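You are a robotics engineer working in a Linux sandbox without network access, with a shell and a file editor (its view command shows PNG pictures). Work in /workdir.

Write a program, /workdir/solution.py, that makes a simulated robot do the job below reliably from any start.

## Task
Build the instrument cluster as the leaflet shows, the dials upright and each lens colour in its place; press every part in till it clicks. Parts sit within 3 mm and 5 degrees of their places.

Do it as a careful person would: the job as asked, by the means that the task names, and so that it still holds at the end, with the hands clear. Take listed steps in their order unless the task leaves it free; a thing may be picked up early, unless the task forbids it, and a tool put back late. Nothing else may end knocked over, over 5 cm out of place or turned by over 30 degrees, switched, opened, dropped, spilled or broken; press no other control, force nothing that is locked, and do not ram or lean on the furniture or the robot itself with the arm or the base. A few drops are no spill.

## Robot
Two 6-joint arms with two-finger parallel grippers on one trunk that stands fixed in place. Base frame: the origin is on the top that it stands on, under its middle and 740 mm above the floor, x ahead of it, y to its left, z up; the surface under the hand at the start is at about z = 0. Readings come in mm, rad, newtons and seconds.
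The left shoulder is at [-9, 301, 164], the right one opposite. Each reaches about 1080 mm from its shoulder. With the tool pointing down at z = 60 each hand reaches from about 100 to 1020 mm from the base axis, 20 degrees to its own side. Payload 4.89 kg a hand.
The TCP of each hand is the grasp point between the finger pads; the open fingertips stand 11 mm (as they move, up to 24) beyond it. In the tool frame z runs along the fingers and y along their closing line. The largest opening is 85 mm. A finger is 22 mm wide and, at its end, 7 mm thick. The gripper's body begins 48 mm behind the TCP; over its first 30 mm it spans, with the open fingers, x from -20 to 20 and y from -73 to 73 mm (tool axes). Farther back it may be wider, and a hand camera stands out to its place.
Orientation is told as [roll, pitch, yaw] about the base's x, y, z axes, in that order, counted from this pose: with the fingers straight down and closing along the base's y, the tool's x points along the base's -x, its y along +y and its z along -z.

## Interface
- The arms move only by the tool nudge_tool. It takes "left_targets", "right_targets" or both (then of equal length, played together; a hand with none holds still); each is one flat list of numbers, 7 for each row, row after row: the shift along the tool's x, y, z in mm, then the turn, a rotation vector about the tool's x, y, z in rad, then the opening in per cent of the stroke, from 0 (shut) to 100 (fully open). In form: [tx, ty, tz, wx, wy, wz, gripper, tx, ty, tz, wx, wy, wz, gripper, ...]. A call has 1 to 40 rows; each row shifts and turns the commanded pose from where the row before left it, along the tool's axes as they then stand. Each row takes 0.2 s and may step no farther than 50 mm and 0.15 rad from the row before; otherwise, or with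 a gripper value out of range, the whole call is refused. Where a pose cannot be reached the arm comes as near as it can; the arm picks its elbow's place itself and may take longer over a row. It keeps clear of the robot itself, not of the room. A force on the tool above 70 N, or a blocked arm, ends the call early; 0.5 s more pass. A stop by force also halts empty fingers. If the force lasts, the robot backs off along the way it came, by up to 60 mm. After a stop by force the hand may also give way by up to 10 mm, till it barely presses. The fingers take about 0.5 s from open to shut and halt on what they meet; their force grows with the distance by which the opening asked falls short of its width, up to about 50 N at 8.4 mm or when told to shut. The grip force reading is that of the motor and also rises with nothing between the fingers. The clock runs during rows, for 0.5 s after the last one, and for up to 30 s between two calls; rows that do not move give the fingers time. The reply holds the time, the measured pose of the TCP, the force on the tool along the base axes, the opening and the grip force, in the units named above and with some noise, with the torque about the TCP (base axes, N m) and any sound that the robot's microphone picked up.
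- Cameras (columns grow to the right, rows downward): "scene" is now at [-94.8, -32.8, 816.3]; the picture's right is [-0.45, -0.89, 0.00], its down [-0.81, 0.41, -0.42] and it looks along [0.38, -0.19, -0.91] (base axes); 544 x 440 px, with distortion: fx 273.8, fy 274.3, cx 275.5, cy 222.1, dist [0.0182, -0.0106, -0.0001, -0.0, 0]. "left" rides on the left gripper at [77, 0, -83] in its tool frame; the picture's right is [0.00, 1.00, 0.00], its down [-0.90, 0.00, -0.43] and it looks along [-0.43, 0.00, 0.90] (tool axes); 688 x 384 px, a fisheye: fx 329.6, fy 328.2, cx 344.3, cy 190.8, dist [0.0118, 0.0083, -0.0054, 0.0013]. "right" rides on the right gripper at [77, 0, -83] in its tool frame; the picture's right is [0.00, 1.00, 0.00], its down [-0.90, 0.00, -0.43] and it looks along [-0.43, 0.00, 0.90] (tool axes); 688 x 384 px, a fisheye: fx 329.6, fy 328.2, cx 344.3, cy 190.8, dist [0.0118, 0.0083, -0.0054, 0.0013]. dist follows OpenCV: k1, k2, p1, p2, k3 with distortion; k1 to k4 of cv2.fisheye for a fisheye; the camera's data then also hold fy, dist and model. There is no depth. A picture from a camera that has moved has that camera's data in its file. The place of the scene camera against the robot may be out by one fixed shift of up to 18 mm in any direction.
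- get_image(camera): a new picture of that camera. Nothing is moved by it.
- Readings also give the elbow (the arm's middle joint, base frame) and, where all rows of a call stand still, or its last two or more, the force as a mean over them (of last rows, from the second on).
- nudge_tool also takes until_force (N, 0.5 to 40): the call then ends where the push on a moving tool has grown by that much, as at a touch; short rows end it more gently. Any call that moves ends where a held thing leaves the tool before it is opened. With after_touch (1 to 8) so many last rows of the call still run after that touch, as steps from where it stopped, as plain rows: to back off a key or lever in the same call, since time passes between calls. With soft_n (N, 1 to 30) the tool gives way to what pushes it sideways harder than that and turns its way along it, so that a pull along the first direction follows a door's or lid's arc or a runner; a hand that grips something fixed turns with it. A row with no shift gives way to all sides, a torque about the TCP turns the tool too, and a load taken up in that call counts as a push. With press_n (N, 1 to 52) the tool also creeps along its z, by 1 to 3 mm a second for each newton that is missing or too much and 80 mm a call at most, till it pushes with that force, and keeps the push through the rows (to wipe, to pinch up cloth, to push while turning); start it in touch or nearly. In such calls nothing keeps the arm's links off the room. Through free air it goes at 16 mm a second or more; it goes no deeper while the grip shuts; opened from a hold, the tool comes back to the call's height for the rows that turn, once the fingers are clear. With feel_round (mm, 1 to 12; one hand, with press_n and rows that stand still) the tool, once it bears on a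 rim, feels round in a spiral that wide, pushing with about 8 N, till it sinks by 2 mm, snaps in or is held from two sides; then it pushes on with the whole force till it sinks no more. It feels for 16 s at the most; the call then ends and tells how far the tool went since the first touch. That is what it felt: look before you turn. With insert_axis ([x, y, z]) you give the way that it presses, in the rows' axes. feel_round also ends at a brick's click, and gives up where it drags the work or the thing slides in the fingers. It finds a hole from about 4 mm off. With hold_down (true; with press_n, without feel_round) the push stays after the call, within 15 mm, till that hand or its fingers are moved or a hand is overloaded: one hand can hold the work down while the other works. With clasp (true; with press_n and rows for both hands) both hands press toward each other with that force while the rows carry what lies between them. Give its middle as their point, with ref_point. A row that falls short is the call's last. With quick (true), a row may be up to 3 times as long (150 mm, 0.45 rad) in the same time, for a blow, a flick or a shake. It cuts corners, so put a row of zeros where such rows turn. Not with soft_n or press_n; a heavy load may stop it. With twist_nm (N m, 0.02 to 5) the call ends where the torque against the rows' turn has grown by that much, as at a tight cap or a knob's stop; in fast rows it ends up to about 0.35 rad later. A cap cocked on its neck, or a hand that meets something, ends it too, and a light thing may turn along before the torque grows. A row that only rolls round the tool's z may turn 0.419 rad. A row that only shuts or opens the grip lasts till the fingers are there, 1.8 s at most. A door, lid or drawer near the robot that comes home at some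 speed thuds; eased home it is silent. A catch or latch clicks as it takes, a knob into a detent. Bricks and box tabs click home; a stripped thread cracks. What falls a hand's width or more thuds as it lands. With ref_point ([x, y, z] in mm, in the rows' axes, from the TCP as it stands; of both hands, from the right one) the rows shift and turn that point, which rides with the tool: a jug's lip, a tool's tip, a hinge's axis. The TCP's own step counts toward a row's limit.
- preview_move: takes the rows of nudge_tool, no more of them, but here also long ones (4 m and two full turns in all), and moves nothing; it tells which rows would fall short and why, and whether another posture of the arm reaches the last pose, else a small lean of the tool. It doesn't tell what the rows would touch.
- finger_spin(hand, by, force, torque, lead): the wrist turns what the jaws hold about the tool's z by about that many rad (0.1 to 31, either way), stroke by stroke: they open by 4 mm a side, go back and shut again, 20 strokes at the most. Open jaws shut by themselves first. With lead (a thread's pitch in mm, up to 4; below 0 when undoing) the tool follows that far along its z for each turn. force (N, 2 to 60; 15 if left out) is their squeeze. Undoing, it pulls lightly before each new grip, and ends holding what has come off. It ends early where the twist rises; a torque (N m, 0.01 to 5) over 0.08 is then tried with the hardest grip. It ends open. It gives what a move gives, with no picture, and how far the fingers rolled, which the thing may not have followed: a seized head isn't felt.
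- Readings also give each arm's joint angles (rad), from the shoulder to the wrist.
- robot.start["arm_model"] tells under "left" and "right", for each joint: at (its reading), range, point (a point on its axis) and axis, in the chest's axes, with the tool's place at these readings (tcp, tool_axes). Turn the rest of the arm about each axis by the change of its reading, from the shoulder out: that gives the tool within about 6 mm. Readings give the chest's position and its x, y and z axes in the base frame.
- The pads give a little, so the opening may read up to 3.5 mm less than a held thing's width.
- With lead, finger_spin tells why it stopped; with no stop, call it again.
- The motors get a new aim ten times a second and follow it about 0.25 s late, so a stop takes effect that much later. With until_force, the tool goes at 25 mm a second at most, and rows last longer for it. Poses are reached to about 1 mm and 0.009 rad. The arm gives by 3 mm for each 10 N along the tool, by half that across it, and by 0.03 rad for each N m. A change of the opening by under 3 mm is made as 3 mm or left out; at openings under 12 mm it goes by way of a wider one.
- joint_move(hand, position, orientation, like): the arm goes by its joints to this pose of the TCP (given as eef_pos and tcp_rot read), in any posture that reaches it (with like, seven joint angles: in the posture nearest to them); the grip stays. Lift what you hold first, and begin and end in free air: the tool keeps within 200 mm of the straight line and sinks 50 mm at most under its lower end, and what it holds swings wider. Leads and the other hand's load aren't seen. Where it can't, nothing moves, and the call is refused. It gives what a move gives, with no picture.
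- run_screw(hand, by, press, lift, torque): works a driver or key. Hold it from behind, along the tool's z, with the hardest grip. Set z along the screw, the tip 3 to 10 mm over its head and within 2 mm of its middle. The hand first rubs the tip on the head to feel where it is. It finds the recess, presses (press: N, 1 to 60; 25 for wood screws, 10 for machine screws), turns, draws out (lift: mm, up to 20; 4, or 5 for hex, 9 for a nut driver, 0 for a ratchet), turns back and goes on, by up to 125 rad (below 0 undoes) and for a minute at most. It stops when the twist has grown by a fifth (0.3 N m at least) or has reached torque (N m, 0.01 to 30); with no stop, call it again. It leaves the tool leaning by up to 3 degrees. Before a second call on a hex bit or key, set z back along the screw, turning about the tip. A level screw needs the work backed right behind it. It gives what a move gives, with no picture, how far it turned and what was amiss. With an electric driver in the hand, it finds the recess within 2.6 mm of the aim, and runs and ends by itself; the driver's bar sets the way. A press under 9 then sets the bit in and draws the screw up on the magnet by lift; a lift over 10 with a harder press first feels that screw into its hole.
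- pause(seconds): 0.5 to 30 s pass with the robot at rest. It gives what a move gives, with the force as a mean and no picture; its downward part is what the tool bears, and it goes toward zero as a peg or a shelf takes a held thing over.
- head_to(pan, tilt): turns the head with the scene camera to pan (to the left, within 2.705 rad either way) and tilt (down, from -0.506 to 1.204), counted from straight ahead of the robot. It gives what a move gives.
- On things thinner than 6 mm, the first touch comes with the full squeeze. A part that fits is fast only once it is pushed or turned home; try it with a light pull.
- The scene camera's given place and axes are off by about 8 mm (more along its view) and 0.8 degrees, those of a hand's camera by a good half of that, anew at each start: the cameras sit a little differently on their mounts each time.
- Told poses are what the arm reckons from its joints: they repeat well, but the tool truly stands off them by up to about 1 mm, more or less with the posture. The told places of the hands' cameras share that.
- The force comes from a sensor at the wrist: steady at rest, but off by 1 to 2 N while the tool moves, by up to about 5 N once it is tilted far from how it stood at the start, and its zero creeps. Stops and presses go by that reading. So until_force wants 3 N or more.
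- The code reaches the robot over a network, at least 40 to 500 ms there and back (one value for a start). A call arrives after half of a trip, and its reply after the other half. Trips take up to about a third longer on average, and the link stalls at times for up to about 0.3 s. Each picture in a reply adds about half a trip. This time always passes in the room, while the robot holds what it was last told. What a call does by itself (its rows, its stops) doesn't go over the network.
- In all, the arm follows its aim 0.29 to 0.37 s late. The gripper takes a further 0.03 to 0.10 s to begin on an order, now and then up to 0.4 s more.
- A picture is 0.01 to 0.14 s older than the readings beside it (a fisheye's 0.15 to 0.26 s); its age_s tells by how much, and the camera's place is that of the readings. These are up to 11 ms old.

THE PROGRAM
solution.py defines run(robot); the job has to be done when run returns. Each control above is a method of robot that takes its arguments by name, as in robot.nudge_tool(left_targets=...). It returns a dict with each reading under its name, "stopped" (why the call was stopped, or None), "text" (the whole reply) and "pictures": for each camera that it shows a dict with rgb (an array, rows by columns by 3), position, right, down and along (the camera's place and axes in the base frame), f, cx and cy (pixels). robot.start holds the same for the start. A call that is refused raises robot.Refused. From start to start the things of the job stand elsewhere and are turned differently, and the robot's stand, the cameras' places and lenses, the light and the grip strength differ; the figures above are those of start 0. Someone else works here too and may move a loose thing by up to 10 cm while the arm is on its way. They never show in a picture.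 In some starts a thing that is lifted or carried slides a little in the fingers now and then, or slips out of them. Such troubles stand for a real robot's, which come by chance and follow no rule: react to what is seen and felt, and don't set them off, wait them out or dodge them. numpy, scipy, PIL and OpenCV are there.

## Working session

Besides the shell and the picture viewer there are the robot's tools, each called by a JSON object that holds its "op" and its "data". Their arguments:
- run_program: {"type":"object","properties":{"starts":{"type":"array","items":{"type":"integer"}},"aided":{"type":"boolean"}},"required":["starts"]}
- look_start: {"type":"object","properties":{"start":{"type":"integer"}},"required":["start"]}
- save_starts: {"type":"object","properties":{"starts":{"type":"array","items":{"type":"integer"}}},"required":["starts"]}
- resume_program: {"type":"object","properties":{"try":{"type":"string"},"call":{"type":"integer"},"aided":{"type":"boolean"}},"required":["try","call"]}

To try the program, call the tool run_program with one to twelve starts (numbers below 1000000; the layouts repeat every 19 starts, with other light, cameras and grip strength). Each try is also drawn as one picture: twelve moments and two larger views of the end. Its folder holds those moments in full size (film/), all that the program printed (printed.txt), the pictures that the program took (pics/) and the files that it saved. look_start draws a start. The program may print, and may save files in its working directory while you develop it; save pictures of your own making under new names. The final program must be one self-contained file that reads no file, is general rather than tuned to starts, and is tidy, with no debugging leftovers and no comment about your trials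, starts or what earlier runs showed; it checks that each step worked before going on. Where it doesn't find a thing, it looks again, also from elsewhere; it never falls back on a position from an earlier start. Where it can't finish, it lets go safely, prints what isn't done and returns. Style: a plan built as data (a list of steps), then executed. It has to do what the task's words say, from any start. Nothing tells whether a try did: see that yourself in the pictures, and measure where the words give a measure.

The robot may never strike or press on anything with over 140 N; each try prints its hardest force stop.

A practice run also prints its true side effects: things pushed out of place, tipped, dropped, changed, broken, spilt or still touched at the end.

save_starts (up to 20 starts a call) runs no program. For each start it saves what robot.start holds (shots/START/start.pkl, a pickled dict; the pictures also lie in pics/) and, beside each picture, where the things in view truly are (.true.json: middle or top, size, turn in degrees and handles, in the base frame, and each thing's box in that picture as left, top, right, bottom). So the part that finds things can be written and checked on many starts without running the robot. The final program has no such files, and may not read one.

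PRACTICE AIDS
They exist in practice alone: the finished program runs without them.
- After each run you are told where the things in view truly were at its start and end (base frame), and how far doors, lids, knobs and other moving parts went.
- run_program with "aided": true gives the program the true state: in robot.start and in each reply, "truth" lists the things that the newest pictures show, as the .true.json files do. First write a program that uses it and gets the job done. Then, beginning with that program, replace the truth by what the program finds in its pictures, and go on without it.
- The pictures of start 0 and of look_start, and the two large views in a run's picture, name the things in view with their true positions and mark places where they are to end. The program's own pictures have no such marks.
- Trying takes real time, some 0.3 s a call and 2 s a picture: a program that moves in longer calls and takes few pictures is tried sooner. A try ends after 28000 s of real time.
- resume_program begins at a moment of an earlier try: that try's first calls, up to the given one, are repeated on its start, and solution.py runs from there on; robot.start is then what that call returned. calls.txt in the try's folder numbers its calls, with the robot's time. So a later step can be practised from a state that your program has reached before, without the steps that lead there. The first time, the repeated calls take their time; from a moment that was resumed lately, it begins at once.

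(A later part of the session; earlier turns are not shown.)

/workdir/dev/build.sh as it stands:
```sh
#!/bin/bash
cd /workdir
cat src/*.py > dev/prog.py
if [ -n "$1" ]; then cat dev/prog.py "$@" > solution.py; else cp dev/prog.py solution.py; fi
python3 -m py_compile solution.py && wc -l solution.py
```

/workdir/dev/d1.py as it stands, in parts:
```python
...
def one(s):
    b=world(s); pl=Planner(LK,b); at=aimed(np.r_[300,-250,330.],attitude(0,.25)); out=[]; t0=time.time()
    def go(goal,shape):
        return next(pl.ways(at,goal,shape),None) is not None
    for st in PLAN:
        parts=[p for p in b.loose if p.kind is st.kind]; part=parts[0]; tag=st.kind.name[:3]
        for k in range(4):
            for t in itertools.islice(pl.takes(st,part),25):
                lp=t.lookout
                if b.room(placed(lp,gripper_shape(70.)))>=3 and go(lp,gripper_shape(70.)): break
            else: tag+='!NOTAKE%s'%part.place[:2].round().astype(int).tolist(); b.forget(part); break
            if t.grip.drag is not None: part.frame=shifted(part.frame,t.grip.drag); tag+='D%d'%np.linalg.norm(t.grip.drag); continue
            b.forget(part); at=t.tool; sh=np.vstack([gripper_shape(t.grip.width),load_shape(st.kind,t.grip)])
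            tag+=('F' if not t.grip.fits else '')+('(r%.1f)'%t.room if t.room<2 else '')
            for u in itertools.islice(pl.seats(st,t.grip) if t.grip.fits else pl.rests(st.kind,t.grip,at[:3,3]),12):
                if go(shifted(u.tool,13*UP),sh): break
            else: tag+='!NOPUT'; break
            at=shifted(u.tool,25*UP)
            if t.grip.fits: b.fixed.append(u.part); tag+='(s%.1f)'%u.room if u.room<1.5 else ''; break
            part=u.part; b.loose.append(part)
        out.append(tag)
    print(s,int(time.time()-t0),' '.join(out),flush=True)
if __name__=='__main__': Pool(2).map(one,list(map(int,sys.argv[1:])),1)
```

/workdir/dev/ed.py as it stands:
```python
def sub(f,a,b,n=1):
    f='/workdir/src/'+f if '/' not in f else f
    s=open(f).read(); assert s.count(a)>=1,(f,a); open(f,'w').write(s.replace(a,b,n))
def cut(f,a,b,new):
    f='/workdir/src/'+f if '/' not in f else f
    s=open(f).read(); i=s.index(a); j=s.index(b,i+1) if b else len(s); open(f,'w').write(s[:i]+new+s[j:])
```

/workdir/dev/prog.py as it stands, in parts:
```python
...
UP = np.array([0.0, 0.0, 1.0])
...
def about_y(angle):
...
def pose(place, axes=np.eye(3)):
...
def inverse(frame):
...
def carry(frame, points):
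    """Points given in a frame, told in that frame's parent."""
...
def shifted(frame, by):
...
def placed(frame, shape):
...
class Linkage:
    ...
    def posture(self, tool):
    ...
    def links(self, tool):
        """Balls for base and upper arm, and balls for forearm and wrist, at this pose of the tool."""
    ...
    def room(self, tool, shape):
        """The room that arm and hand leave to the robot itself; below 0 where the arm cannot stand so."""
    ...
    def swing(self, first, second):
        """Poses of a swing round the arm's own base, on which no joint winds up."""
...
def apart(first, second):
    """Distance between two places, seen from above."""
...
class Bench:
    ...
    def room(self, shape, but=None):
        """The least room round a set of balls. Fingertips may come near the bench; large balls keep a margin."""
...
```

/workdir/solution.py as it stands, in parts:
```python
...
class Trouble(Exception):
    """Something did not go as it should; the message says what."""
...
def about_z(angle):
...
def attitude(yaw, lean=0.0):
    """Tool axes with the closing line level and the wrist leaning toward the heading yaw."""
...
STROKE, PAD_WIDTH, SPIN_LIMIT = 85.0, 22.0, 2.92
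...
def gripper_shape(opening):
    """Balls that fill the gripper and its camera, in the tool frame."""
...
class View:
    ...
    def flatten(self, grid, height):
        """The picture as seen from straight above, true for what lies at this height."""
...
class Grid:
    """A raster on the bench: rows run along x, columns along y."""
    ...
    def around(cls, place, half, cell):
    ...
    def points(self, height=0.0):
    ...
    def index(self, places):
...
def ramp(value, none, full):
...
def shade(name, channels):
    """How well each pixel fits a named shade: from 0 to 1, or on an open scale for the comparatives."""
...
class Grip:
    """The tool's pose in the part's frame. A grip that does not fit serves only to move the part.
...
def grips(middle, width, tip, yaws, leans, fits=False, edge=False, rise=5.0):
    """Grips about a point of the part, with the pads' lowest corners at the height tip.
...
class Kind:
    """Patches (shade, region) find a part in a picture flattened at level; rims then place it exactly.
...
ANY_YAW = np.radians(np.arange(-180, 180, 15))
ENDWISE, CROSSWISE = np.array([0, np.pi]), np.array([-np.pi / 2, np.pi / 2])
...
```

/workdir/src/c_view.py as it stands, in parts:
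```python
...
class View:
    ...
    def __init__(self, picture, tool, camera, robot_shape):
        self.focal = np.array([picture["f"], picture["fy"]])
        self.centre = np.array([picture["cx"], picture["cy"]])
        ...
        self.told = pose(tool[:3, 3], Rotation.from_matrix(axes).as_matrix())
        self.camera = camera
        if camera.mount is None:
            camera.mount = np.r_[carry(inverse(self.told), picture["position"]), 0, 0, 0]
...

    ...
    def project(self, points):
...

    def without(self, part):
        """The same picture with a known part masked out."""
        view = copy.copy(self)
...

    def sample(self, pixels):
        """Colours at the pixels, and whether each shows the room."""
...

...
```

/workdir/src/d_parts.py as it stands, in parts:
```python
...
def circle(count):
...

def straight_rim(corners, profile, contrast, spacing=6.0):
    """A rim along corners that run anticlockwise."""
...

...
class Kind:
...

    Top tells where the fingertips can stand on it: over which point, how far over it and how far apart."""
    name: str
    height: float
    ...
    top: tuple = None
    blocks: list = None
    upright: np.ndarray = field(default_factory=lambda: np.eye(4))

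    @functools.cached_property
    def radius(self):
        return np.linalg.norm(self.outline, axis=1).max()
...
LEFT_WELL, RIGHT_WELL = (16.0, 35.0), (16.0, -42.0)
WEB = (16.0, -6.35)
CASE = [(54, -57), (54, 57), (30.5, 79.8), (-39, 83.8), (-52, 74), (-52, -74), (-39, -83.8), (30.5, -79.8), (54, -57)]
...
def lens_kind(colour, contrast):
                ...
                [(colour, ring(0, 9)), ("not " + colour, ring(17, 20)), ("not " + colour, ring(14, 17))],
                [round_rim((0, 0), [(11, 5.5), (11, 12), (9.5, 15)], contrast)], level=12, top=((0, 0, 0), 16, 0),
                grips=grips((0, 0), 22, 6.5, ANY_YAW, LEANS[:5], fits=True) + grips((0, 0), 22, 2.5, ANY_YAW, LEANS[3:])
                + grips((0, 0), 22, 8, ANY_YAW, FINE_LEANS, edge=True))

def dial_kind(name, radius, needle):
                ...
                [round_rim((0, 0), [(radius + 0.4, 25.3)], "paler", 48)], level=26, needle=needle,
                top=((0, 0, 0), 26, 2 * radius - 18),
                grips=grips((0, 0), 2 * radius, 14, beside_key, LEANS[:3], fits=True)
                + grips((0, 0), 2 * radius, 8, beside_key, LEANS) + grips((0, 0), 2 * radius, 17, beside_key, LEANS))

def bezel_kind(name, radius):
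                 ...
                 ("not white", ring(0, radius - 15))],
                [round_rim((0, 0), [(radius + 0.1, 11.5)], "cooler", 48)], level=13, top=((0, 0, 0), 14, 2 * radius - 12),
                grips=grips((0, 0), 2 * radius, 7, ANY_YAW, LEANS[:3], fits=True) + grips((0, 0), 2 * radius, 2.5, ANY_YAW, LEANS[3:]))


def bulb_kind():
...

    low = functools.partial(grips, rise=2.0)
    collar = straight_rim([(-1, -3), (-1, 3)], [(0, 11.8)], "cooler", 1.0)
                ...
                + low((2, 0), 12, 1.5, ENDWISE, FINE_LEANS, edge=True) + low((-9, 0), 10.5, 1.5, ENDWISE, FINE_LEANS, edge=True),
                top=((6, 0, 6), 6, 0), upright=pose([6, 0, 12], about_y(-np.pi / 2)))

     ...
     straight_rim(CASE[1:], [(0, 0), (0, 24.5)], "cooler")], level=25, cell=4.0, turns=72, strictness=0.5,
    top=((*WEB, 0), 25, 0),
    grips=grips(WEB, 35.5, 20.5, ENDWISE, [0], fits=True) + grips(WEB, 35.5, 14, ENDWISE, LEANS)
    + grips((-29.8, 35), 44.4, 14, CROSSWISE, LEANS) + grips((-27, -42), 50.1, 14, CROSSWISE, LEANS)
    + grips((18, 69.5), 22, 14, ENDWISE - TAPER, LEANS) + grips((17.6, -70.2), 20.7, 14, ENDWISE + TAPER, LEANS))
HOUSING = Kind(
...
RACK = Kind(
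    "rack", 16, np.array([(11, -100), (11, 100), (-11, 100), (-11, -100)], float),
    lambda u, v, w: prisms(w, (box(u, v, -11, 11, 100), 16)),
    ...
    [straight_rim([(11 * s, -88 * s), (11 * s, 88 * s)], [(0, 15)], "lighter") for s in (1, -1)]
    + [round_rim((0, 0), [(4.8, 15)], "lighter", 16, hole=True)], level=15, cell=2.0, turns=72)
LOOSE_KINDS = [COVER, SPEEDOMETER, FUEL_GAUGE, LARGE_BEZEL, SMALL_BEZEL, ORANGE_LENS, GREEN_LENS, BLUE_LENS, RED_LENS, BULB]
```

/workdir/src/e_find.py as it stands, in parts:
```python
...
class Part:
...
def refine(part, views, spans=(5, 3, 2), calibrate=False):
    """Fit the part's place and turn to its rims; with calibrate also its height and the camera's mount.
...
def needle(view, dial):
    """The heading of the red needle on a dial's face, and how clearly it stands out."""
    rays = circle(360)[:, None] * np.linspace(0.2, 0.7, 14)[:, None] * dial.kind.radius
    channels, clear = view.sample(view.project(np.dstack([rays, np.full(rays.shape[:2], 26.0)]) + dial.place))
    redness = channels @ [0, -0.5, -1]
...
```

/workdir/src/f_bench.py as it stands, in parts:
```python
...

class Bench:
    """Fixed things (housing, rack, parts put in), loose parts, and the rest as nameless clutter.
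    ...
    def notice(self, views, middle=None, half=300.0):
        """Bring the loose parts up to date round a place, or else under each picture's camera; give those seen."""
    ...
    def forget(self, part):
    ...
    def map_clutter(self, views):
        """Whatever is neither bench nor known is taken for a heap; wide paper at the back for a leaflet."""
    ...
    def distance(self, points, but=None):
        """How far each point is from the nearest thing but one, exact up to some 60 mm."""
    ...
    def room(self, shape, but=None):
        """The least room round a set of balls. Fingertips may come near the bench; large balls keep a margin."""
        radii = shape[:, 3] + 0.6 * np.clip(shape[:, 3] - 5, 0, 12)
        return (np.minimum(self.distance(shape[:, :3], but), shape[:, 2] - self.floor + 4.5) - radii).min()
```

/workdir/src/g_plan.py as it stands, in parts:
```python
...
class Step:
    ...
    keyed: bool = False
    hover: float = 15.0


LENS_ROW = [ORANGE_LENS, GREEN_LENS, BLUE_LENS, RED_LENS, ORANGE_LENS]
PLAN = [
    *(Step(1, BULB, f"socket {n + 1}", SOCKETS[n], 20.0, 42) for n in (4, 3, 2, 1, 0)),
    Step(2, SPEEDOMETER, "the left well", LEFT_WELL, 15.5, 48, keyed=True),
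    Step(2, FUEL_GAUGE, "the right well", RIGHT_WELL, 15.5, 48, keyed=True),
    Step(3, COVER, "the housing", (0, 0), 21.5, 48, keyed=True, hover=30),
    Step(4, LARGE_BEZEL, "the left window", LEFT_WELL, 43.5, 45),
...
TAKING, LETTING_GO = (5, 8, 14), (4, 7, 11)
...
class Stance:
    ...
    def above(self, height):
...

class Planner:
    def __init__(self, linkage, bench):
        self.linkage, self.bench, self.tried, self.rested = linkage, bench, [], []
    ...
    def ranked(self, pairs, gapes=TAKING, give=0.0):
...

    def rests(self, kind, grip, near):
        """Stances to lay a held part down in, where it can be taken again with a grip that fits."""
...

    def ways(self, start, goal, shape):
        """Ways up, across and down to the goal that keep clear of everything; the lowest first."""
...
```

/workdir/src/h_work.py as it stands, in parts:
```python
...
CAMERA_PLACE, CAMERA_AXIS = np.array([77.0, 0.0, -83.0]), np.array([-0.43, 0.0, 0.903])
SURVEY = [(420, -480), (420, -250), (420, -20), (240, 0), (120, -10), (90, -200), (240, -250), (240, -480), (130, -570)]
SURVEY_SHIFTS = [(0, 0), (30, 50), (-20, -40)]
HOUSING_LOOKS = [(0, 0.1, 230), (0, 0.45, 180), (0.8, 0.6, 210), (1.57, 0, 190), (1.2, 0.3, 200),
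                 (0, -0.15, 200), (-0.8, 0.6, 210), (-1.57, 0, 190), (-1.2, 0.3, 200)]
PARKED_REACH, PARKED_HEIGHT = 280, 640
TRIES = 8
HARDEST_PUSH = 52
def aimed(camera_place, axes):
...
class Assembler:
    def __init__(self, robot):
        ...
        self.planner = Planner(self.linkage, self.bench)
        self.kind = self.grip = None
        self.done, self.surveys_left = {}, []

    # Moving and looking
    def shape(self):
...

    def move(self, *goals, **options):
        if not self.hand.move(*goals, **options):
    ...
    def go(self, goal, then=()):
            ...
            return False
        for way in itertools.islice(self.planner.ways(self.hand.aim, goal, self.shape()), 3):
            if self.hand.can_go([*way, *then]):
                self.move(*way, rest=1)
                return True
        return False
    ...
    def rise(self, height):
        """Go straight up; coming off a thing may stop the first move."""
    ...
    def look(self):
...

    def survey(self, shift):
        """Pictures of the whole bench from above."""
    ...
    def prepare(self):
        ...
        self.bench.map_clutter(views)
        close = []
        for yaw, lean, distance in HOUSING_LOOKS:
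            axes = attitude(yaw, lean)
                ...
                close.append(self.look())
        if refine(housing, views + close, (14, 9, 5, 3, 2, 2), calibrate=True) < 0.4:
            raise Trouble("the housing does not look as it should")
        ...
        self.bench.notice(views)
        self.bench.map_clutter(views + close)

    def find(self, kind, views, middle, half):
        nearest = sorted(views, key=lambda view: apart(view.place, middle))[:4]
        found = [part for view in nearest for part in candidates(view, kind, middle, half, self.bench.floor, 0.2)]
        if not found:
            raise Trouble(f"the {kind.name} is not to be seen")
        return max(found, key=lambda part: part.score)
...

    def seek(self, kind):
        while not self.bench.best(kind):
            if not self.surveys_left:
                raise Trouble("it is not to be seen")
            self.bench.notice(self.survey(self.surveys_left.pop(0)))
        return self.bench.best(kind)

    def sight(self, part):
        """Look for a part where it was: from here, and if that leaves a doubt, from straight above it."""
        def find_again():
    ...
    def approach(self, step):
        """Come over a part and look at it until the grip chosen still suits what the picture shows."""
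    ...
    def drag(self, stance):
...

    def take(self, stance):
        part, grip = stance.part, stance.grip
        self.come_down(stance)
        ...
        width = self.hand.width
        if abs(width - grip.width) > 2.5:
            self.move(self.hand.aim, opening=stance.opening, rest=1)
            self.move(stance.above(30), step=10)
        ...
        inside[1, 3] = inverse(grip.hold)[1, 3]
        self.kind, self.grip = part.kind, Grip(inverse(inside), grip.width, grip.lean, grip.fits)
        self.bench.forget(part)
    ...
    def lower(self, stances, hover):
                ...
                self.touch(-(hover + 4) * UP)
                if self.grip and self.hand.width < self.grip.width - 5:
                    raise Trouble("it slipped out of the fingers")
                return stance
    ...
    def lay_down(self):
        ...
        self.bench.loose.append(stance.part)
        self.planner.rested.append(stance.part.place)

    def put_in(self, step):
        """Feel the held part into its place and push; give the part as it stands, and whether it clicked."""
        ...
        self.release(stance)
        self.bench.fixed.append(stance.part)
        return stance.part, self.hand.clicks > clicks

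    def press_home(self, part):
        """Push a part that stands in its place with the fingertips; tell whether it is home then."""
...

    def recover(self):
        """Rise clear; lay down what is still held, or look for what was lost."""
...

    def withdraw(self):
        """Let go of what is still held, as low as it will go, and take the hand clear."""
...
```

View /workdir/pics/a.png

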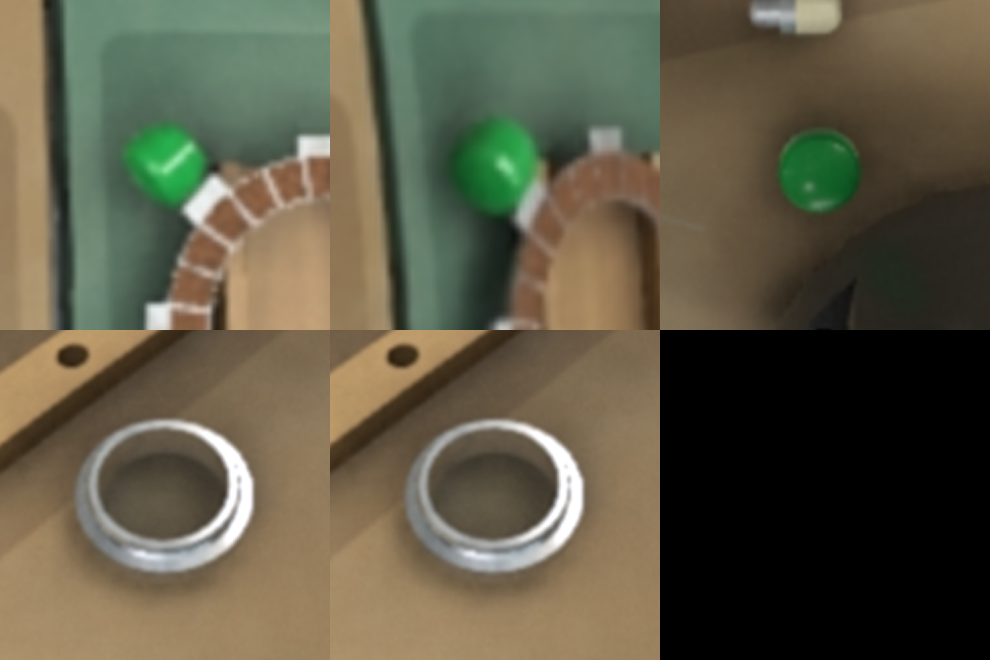

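```bash
cd /workdir/dev
cp -r ../src /tmp/src_before_stray
python3 - <<'P'
from ed import *
# ---- views
f='c_view.py'
sub(f,'''        self.camera = camera
''','''        self.tool, self.camera = tool, camera
''')
cut(f,'    def without(self, part)','    def sample','''    def without(self, *parts):
        """The same picture with known parts masked out."""
        view = copy.copy(self)
        view.clear = self.clear.copy()
        for part in parts:
            for outline, top in part.kind.blocks or [(part.kind.outline, part.kind.height)]:
                corners = np.vstack([np.insert(outline, 2, height, 1) for height in (0, top)])
                edges = carry(part.frame, np.linspace(corners, np.roll(corners, -1, 0), 8).reshape(-1, 3))
                cv2.fillConvexPoly(view.clear, cv2.convexHull(np.int32(self.project(edges).round())), 0)
        return view

''')
# ---- kinds
f='d_parts.py'
sub(f,'''def straight_rim(''','''def lathed(profile, count):
    """Points on a round body with an outline of (radius, height)."""
    return np.vstack([np.insert(radius * circle(count), 2, height, 1) for radius, height in profile])


def straight_rim(''')
sub(f,'''    Top tells where the fingertips can stand on it: over which point, how far over it and how far apart."""''',
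'''    Top tells where the fingertips can stand on it: over which point, how far over it and how far apart.
    Tint and skin (points on its surface) find a part that has fallen; waist is the middle of its widest section."""''')
sub(f,'''    blocks: list = None
''','''    blocks: list = None
    tint: str = "grey"
    skin: np.ndarray = None
    waist: tuple = None
''')
sub(f,'''level=12, top=((0, 0, 0), 16, 0),
''','''level=12, top=((0, 0, 0), 16, 0),
                tint=colour, skin=lathed([(8.4, 0), (8.4, 5.5), (11, 5.5), (11, 12), (9.5, 15)], 20), waist=(0, 0, 10),
''')
sub(f,'''                top=((0, 0, 0), 26, 2 * radius - 18),
''','''                top=((0, 0, 0), 26, 2 * radius - 18),
                skin=lathed([(radius, 0), (radius, 26), (radius / 2, 0), (radius / 2, 26)], 28), waist=(0, 0, 13),
''')
sub(f,'''top=((0, 0, 0), 14, 2 * radius - 12),
''','''top=((0, 0, 0), 14, 2 * radius - 12),
                skin=lathed([(radius - 4, 0), (radius, 6.5), (radius, 11.5), (radius - 4, 14)], 28), waist=(0, 0, 10),
''')
sub(f,'''    low = functools''','''    upright = pose([6, 0, 12], about_y(-np.pi / 2))
    low = functools''')
sub(f,'''                top=((6, 0, 6), 6, 0), upright=pose([6, 0, 12], about_y(-np.pi / 2)))''',
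'''                top=((6, 0, 6), 6, 0), upright=upright, waist=(4, 0, 6),
                skin=carry(inverse(upright), lathed([(3.9, 0), (3.9, 6), (6, 8), (6, 15), (6, 22), (4, 24)], 14)))''')
sub(f,'''    top=((*WEB, 0), 25, 0),
''','''    top=((*WEB, 0), 25, 0),
    skin=np.vstack([np.insert(np.linspace(CASE[:-1], CASE[1:], 4, endpoint=False).reshape(-1, 2), 2, w, 1) for w in (0, 25)]
                   + [lathed([(r, 25)], 20) + [*well, 0] for well, r in ((LEFT_WELL, 28), (RIGHT_WELL, 23))]),
''')
sub(f,'''    "rack", 16,''','''    "rack", 16,''')
sub(f,'''level=15, cell=2.0, turns=72)''','''level=15, cell=2.0, turns=72, tint="wood")''')
# ---- ways
f='g_plan.py'
cut(f,'    def ways(self',None,'''    def ways(self, start, goal, shape, loaded):
        """Ways up, across and down to the goal that keep clear of everything; the lowest first.

        A load follows the lie of the land, so that it has not far to fall."""
        def underside(tool):
            ends = placed(tool, shape)
            return (ends[:, 2] - ends[:, 3]).min() - self.bench.floor

        def raised(tool, height):
            return shifted(tool, (height - underside(tool)) * UP)

        def stretched(tool):
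            return self.linkage.tool(np.maximum(self.linkage.posture(tool), [-np.inf, 300] + [-np.inf] * 4))

        def clear(tool):
            return (self.bench.room(np.vstack([placed(tool, shape), self.linkage.links(tool)[1]])) > 8
                    and self.linkage.room(tool, shape) > 0)

        ramps = -25 * np.maximum(np.abs(np.arange(-8, 9)) - 1, 0)
        for roundabout, least in itertools.product((False, True), (18 if loaded else 40, 60, 120)):
            corners = [start, stretched(start), stretched(goal), goal] if roundabout else [start, goal]
            track = [start] + [tool for ends in zip(corners, corners[1:]) for tool in self.linkage.swing(*ends)]
            lows = [max(least, 0 if loaded and 0 < k < len(track) - 1 else underside(tool)) for k, tool in enumerate(track)]
            heights = [next((low + more for more in (0, 8, 18, 28, 40, 55, 80, 130) if clear(raised(tool, low + more))), low)
                       for tool, low in zip(track, lows)]
            way = list(map(raised, track, ndimage.grey_dilation(np.array(heights, float), structure=ramps, mode="nearest")))
            if all(map(clear, way)):
                yield [way[0], *way, way[-1], goal]


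''')
f='h_work.py'
sub(f,'self.planner.ways(self.hand.aim, goal, self.shape()), 3):','self.planner.ways(self.hand.aim, goal, self.shape(), bool(self.grip)), 3):')
sub(f,'''                self.move(*way, rest=1)
                return True''','''                self.move(*way, step=20 if self.grip else 45, rest=1)
                return True''')
sub('/workdir/dev/d1.py','''    def go(goal,shape):
        return next(pl.ways(at,goal,shape),None) is not None''','''    H=[]
    def go(goal,shape,loaded=False):
        a=at
        if loaded:
            outward=(placed(a,shape)[:,:3]-LK.shoulder)*[1,1,0]; d=np.linalg.norm(outward,axis=1); lack=106-d.min()
            if lack>0: a=shifted(a,2*UP+lack*outward[d.argmin()]/d.min())
        w=next(pl.ways(a,goal,shape,loaded),None)
        if w and loaded: H.extend((placed(t,shape)[:,2]-shape[:,3]).min() for t in w[1:-2])
        return w is not None''')
sub('/workdir/dev/d1.py','go(shifted(u.tool,13*UP),sh)','go(shifted(u.tool,13*UP),sh,True)')
sub('/workdir/dev/d1.py',"' '.join(out),flush","' '.join(out),np.percentile(H,[25,50,75,95]).round(),flush")
P
cd .. && dev/build.sh && cd dev && time python3 d1.py 38 39 43 45 46 50 51 52
```

```text
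1425 solution.py
39 6 bul bulF bulF bulF(r1.9) bulF spe fue covF lar sma gre red ora blu ora(s1.0) [19. 37. 59. 74.]
38 9 bulF bulF bulF bulF bulF spe fue covF lar sma gre red ora blu oraF [19. 27. 59. 74.]
43 7 bul bulD20F bul bulF bulF spe fue cov lar sma gre red ora blu ora [27. 37. 59. 74.]
45 10 bulF bulF bul bulF bulF spe fue cov lar sma greF redF ora blu ora [19. 37. 59. 74.]
46 8 bulF bulF bulF(r1.4) bulF bulF spe fue covF lar sma gre red ora blu ora [19. 37. 59. 74.]
50 10 bulF bulF bul bulF bulF spe fueF covF lar sma gre redF ora blu ora [19. 34. 59. 74.]
51 9 bulF bulF bulF bulFF bulF spe fue cov lar sma greF red ora blu ora [19. 27. 37. 74.]
52 9 bulF(r1.7) bulF bulF bulF bulF spe fue covF larF smaF gre red ora blu ora [19. 37. 59. 74.]
real	0m41.949s
user	1m14.510s
sys	0m1.072s
```

```bash
cd /workdir/dev && cat > ../src/e_stray.py <<'P'
# ---------------------------------------------------------------------------------------------
# Finding a part that has fallen: it may lie anywhere, and any way up
# ---------------------------------------------------------------------------------------------

UNSURE = 0.4


@dataclass
class Sighting:
    """A picture, the known parts that could be mistaken in it, and perhaps an earlier one from the same place."""
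    view: View
    known: list
    before: View = None

    def evidence(self, kind, grid, height):
        """Per cell: 1 for something new of the kind's tint, UNSURE for an old thing of it, else 0; and what is in view."""
        colours, clear = self.view.flatten(grid, height)
        new = self.view.without(*(part for part in self.known if part.kind.tint == kind.tint)).flatten(grid, height)[1]
        if self.before:
            old, seen = self.before.flatten(grid, height)
            new = new * np.where(seen, ramp(np.linalg.norm((colours - old) * [0.5, 1, 1], axis=-1), 0.07, 0.14), 1)
        return np.where(clear, shade(kind.tint, colours) * (UNSURE + (1 - UNSURE) * new), UNSURE), clear


def new_places(kind, sightings, floor):
    """Where the pictures agree best on something new of the kind's tint and size."""
    grid, strengths = Grid((-60, -820), (620, 240), 3.0), []
    heights = floor + kind.height / 2 + np.arange(0, 50, 12)
    for height in heights:
        votes = voters = 0.0
        for sighting in sightings:
            evidence, clear = sighting.evidence(kind, grid, height)
            rays = grid.points(height) - sighting.view.place
            weight = clear * ramp(-rays[..., 2] / np.linalg.norm(rays, axis=-1), 0.5, 0.8)
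            votes, voters = votes + weight * ramp(evidence, UNSURE, 1), voters + weight
        strengths.append(ndimage.gaussian_filter((votes / (voters + 0.5)) ** 2, 0.7 * kind.radius / grid.cell))
    strength, level = np.max(strengths, 0), np.argmax(strengths, 0)
    peaks = np.argwhere((strength > 0.015) & (strength == ndimage.maximum_filter(strength, 15)))
    return [np.r_[grid.place(peak), heights[level[peak]]] for peak in sorted(map(tuple, peaks), key=lambda peak: -strength[peak])]


def turned_over(kind, tilt):
    """The part's frame when it is turned about its y, told from the lowest level under its middle."""
    axes = about_y(tilt)
    return pose([-kind.height / 2 * axes[0, 2], 0, -(kind.skin @ axes[2]).min()], axes)


def toppled(kind, tilt):
    """The kind of thing that a part is while it lies tilted."""
    if not tilt:
        return kind
    own = turned_over(kind, tilt)
    skin, waist, half = carry(own, kind.skin), carry(own, kind.waist), kind.height / 2

    def solid(u, v, w):
        u, v, w = carry(inverse(own), np.column_stack([u, v, w])).T
        return kind.solid(u, v, half + np.abs(w - half))

    holds = [grip for aside, depth, lean in itertools.product((-3, 0, 3), (4, 9), (0, 0.3, -0.3, 0.55, -0.55, 0.8, 1.05))
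             for grip in grips((waist[0] + aside, 0), np.ptp(skin[:, 1]), max(waist[2] - depth, 1.5), ENDWISE, [lean], lean > 1)]
    return Kind(kind.name, skin[:, 2].max(), cv2.convexHull(np.float32(skin[:, :2]))[:, 0], solid, [], [], 0, grips=holds)


@dataclass
class Stray:
    """A part's middle, the heading of its x, and its tilt about its y."""
    kind: Kind
    middle: np.ndarray
    yaw: float
    tilt: float
    misfit: float = 0.0

    @property
    def frame(self):
        axes = about_z(self.yaw) @ about_y(self.tilt)
        return pose(self.middle - self.kind.height / 2 * axes[:, 2], axes)

    def parts(self):
        """The stray as a part in a level frame; in several, if its heading makes no difference."""
        standing = abs((about_y(self.tilt) @ self.kind.upright[2, :3])[2]) > 0.97
        kind, own = toppled(self.kind, self.tilt), turned_over(self.kind, self.tilt)
        place = (self.frame @ inverse(own))[:3, 3]
        return [Part(kind, pose(place, about_z(self.yaw + turn)), 1.0) for turn in (ANY_YAW[12:] if self.tilt and standing else [0])]


def fit_stray(kind, place, sightings, bench):
    """Turn and shift a part until it rests on something and sticks out of its outline in no picture."""
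    grid = Grid.around(place, kind.radius + 45, 0.5)
    maps, eyes = [], []
    for sighting in sightings:
        evidence, clear = sighting.evidence(kind, grid, place[2])
        if clear[tuple(grid.index(place))] and apart(place, sighting.view.place) < 1.3 * (sighting.view.place[2] - place[2]):
            sure, maybe = (ndimage.distance_transform_edt(evidence < least, grid.cell) for least in (0.65, UNSURE / 2))
            maps.append(ndimage.gaussian_filter(np.minimum(sure, maybe + 0.5 + 0.03 * sure), 1))
            eyes.append([sighting.view.place])
    if len(maps) < 2:
        return None
    maps, eyes = np.array(maps), np.array(eyes)

    def misses(x):
        skin = carry(Stray(kind, x[:3], x[3] / 20, x[4] / 20).frame, kind.skin)
        rays = skin - eyes
        cells = (eyes[..., :2] + rays[..., :2] * (place[2] - eyes[..., 2:]) / rays[..., 2:] - grid.low) / grid.cell
        layers = np.broadcast_to(np.arange(len(maps))[:, None], cells.shape[:2])
        outside = ndimage.map_coordinates(maps, [layers, cells[..., 0], cells[..., 1]], order=1, mode="nearest")
        support = min(skin[:, 2].min() - bench.floor, bench.distance(skin).min())
        return np.r_[outside.ravel() / np.sqrt(outside.size), 0.2 * support]

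    tilts = np.arange(-2, 5) * np.pi / 4 if kind.waist else [0]
    best = min((least_squares(misses, np.r_[place, 20 * yaw, 20 * tilt], diff_step=1e-4, max_nfev=20)
                for yaw, tilt in itertools.product(ANY_YAW[::3], tilts)), key=lambda solved: solved.cost)
    axis = about_z(best.x[3] / 20) @ about_y(best.x[4] / 20) @ kind.upright[2, :3]
    tilt = np.arccos(axis[2]) - np.arccos(kind.upright[2, 2])
    yaw = np.arctan2(axis[1], axis[0]) if kind.waist else best.x[3] / 20
    return Stray(kind, best.x[:3], yaw, tilt, np.sqrt(2 * best.cost))


def shows_face(dial, views):
    """Whether a fallen dial's needle shows at the end that is taken for its face."""
    rays = [carry(inverse(dial.frame), view.place) for view in views]
    return any(needle(view, dial)[1] > 0.04 for view, ray in zip(views, rays) if ray[2] > 0.5 * np.linalg.norm(ray))


P
python3 - <<'P'
from ed import *
f='e_find.py'
sub(f,'np.dstack([rays, np.full(rays.shape[:2], 26.0)]) + dial.place))','carry(dial.frame, np.insert(rays, 2, 26.0, 2))))')
sub(f,'''The heading of the red needle on a dial's face''','''The heading of the red needle in a dial's frame''')
f='g_plan.py'
sub(f,'''    hover: float = 15.0
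''','''    hover: float = 15.0
    hides: bool = False
''')
sub(f,'keyed=True, hover=30)','keyed=True, hover=30, hides=True)')
sub(f,'''class Planner:
''','''def righted(kind, tilt, grip):
    """The least tilt to which a held stray can be turned and still be set down, and the grip as it is then."""
    inside = inverse(turned_over(kind, tilt)) @ grip.hold
    for left in np.linspace(0, tilt, 21):
        hold = turned_over(kind, left) @ inside
        hand = placed(hold, gripper_shape(grip.width + LETTING_GO[-1]))
        if -hold[2, 2] > 0.45 and (hand[:, 2] - margined(hand[:, 3])).min() > 1:
            break
    return left, Grip(hold, grip.width, 0.0, False)


class Planner:
''')
sub(f,'''    def rests(self''','''    def rescues(self, stray, parts):
        """Stances to take a stray in; the farther it can then be righted, the better."""
        def worth(stance):
            left = abs(righted(stray.kind, stray.tilt, stance.grip)[0]) if stray.tilt else 0
            return stance.score - 6 * left - 2 * (left > 0) - 10 * (stance.room < 1.2)

        return sorted(self.ranked((part, grip) for part in parts for grip in part.kind.grips), key=worth, reverse=True)

    def rests(self''')
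f='f_bench.py'
sub(f,'''        radii = shape[:, 3] + 0.6 * np.clip(shape[:, 3] - 5, 0, 12)
        return (np.minimum(self.distance(shape[:, :3], but), shape[:, 2] - self.floor + 4.5) - radii).min()''',
'''        return (np.minimum(self.distance(shape[:, :3], but), shape[:, 2] - self.floor + 4.5) - margined(shape[:, 3])).min()''')
sub(f,'''class Bench:''','''def margined(radii):
    return radii + 0.6 * np.clip(radii - 5, 0, 12)


class Bench:''')
f='h_work.py'
sub(f,'''        self.done, self.surveys_left = {}, []
''','''        self.done, self.astray, self.memories, self.surveys_left = {}, set(), [], []
''')
sub(f,'TRIES = 8','TRIES = 12')
sub(f,'''PARKED_REACH''','''STRAY_LOOKS = [(0, 0.3, 170), (0, -0.3, 170), (1.3, -0.3, 170), (2.5, -0.3, 170), (-1.3, -0.3, 170), (-2.5, -0.3, 170),
               (0, 0.9, 190)]
PARKED_REACH''')
cut(f,'''        close = []
        for yaw''','        if refine(housing, views + close','''        close = self.look_round(housing.place + 15 * UP, HOUSING_LOOKS)
''')
sub(f,'''        self.bench.map_clutter(views + close)
''','''        self.bench.map_clutter(views + close)
        self.remember(views + close)

    def remember(self, views):
        """Keep pictures to compare later ones with, should a part fall."""
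        self.memories += [(view.without(*self.bench.loose), list(self.bench.fixed)) for view in views]
''')
sub(f,'''    def survey(self''','''    def look_round(self, place, looks):
        """Pictures of a place from those sides (yaw, lean, distance) that can be reached."""
        self.hand.opening = STROKE
        tools = [aimed(place - distance * attitude(yaw, lean) @ CAMERA_AXIS, attitude(yaw, lean)) for yaw, lean, distance in looks]
        return [self.look() for tool in tools if self.go(tool)]

    def survey(self''')
cut(f,'    def seek(self','    def sight(','''    def seek(self, kind):
        if not self.bench.best(kind) and self.surveys_left:
            self.bench.notice(self.survey(self.surveys_left.pop(0)))
        if not self.bench.best(kind):
            self.astray.add(kind)
            raise Trouble("it is not to be seen")
        return self.bench.best(kind)

''')
sub(f,'''    def take(self, stance):
''','''    def take(self, stance, tolerance=2.5):
''')
sub(f,'''        if abs(width - grip.width) > 2.5:
''','''        if abs(width - grip.width) > tolerance:
            if width > 3:
                self.doubt(part)
''')
sub(f,'''        self.kind, self.grip = part.kind, Grip(inverse(inside), grip.width, grip.lean, grip.fits)''','''        self.kind, self.grip, self.width = part.kind, Grip(inverse(inside), grip.width, grip.lean, grip.fits), width''')
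sub(f,'self.kind = self.grip = None\n        self.done','self.kind = self.grip = self.width = None\n        self.done')
sub(f,'''                if self.grip and self.hand.width < self.grip.width - 5:
                    raise''','''                if self.lost():
                    raise''')
sub(f,'''    def move(self, *goals''','''    def lost(self):
        return self.grip and self.hand.width < 0.5 * self.width

    def move(self, *goals''')
sub(f,'''        self.planner.rested.append(stance.part.place)
''','''        self.planner.rested.append(stance.part.place)
        return stance.part
''')
sub(f,'''        self.bench.fixed.append(stance.part)
        return stance.part, self''','''        return stance.part, self''')
cut(f,'    def recover(self)','    def withdraw','''    # Getting back a part that fell or did not go in

    def doubt(self, part):
        """It is no longer known how this part lies."""
        self.bench.forget(part)
        self.astray.update(step.kind for step in PLAN if step.kind.name == part.kind.name)

    def locate(self, kind):
        """Go over the bench again to see what is new, and look at that from all sides."""
        self.hand.opening = STROKE
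        again = [(self.look(), before, fixed) for before, fixed in self.memories if self.go(before.tool)]
        trusted = [part for part in self.bench.loose if part.kind is kind]
        self.bench.notice([view for view, _, _ in again[:len(SURVEY)]])
        self.bench.loose = [part for part in self.bench.loose if part.kind is not kind or any(map(part.overlaps, trusted))]
        known = self.bench.fixed + self.bench.loose
        sightings = [Sighting(view, [part for part in known if part not in fixed], before) for view, before, fixed in again]
        for place in new_places(kind, sightings, self.bench.floor)[:3]:
            self.bench.loose.append(Part(kind, pose(place)))
            close = self.look_round(place, STRAY_LOOKS)
            self.bench.loose.pop()
            stray = fit_stray(kind, place, sightings + [Sighting(view, known) for view in close], self.bench)
            if stray and stray.misfit < 1.0:
                if kind.needle and not shows_face(stray, close):
                    stray.yaw, stray.tilt = stray.yaw + np.pi, np.pi - stray.tilt
                if abs(stray.tilt) < 0.2 or not kind.waist:
                    stray.tilt = 0.0
                return stray, close
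        self.astray.remove(kind)
        raise Trouble("it is not to be found")

    def retrieve(self, kind):
        """Bring a stray to a free place on the bench and turn it right way up, or as far as one grip allows."""
        stray, views = self.locate(kind)
        parts = stray.parts()
        if not stray.tilt and abs(parts[0].place[2] - self.bench.floor) < 3:
            if any(part.kind is kind for part in self.bench.notice(views, stray.middle, 10)):
                return self.astray.remove(kind)
        self.bench.loose.append(parts[0])
        try:
            self.hand.opening = 70.0
            stance = next((stance for stance in self.planner.rescues(stray, parts)[:30]
                           if self.go(stance.above(45), then=[stance.tool])), None)
            if not stance:
                raise Trouble("the hand cannot get at it")
            self.take(stance, tolerance=6)
        finally:
            self.bench.forget(parts[0])
        if stray.tilt:
            left, self.grip = righted(kind, stray.tilt, self.grip)
            self.kind = toppled(kind, left)
        self.doubt(self.lay_down())

    # The steps of the plan

    def fit(self, step):
        stance = self.approach(step)
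        if stance.grip.drag is not None:
            return self.drag(stance)
        self.take(stance)
        if not self.grip.fits:
            return self.lay_down()
        pops = self.hand.pops
        part, clicked = self.put_in(step)
        self.astray.add(step.kind)
        if (not clicked or self.hand.pops > pops) and not self.press_home(part):
            raise Trouble("it did not click")
        self.astray.remove(step.kind)
        self.bench.fixed.append(part)
        self.done[step] = part
        if self.hand.pops > pops:
            for other, neighbour in list(self.done.items())[:-1]:
                if other.picture == step.picture and not self.press_home(neighbour):
                    self.bench.fixed.remove(self.done.pop(other))
                    self.doubt(neighbour)
        if step.hides:
            del self.memories[len(SURVEY):]
            self.remember(self.look_round(self.bench.fixed[0].place + 30 * UP, HOUSING_LOOKS[:4]))

    def carry_out(self, step):
        self.surveys_left, self.planner.rested = list(SURVEY_SHIFTS), []
        for _ in range(TRIES):
            try:
                if self.grip:
                    self.doubt(self.lay_down())
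                elif step.kind in self.astray:
                    self.retrieve(step.kind)
                elif self.surveys_left or self.bench.best(step.kind):
                    self.fit(step)
            except Trouble as trouble:
                print(f"The {step.kind.name} for {step.where}: {trouble}.")
                if self.lost():
                    self.kind = self.grip = None
                    self.astray.add(step.kind)
                self.rise(30)
            if step in self.done:
                return
        raise Trouble(f"the {step.kind.name} would not go into {step.where}")

''')
P
cd .. && dev/build.sh; cat > /tmp/probe.py <<'P'
def run(robot):
    import os
    print(os.getcwd(), os.path.exists('/workdir/runs/033_start85/rec.pkl'), os.path.exists('../033_start85/rec.pkl'))
P
cp /tmp/probe.py solution.py
```

```text
1641 solution.py
```

{"op": "resume_program", "data": {"try": "runs/033_start85", "call": 1, "aided": true}}

```text
start 85: the program ran to its end; ended at 5 s after 0 calls; force stops 0; side effects: none; picture: runs/034_start85/film.png
truly, at the start (base frame, mm): warning bulb middle [185.0, -194.0, 6.0], turned 46.0 degrees; warning bulb middle [400.0, 0.0, 6.0], turned 134.0 degrees; warning bulb middle [188.0, -339.0, 6.0], turned 37.0 degrees; warning bulb middle [149.0, 13.0, 6.0], turned 3.0 degrees; speedometer middle [266.0, -82.0, 13.0], turned 173.0 degrees; fuel gauge middle [229.0, 63.0, 13.0], turned -147.0 degrees; cluster cover middle [231.0, -456.0, 20.0], turned 18.0 degrees; large bezel middle [466.0, -149.0, 7.0], turned 25.0 degrees; small bezel middle [163.0, -130.0, 7.0], turned -9.0 degrees; orange lens middle [480.0, -387.0, 8.0], turned 8.0 degrees; green lens middle [263.0, -348.0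, 8.0], turned -143.0 degrees; blue lens middle [433.0, -216.0, 8.0], turned -178.0 degrees; red lens middle [442.0, -261.0, 8.0], turned -61.0 degrees; orange lens middle [379.0, -96.0, 8.0], turned 19.0 degrees; leaflet middle [625.0, -283.0, 133.0], turned -92.0 degrees; footrest nut middle [313.0, 85.0, 7.0], turned -90.0 degrees
truly, at the end (base frame, mm): warning bulb middle [185.0, -194.0, 6.0], turned 46.0 degrees; warning bulb middle [400.0, 0.0, 6.0], turned 134.0 degrees; warning bulb middle [188.0, -339.0, 6.0], turned 37.0 degrees; warning bulb middle [149.0, 13.0, 6.0], turned 3.0 degrees; speedometer middle [266.0, -82.0, 13.0], turned 173.0 degrees; fuel gauge middle [229.0, 63.0, 13.0], turned -147.0 degrees; cluster cover middle [231.0, -456.0, 20.0], turned 18.0 degrees; large bezel middle [466.0, -149.0, 7.0], turned 25.0 degrees; small bezel middle [163.0, -130.0, 7.0], turned -9.0 degrees; orange lens middle [480.0, -387.0, 8.0], turned 8.0 degrees; green lens middle [263.0, -348.0, 8.0], turned -143.0 degrees; blue lens middle [433.0, -216.0, 8.0], turned -178.0 degrees; red lens middle [442.0, -261.0, 8.0], turned -61.0 degrees; orange lens middle [379.0, -96.0, 8.0], turned 19.0 degrees; leaflet middle [625.0, -283.0, 133.0], turned -92.0 degrees
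/workdir/runs/034_start85 True True
```

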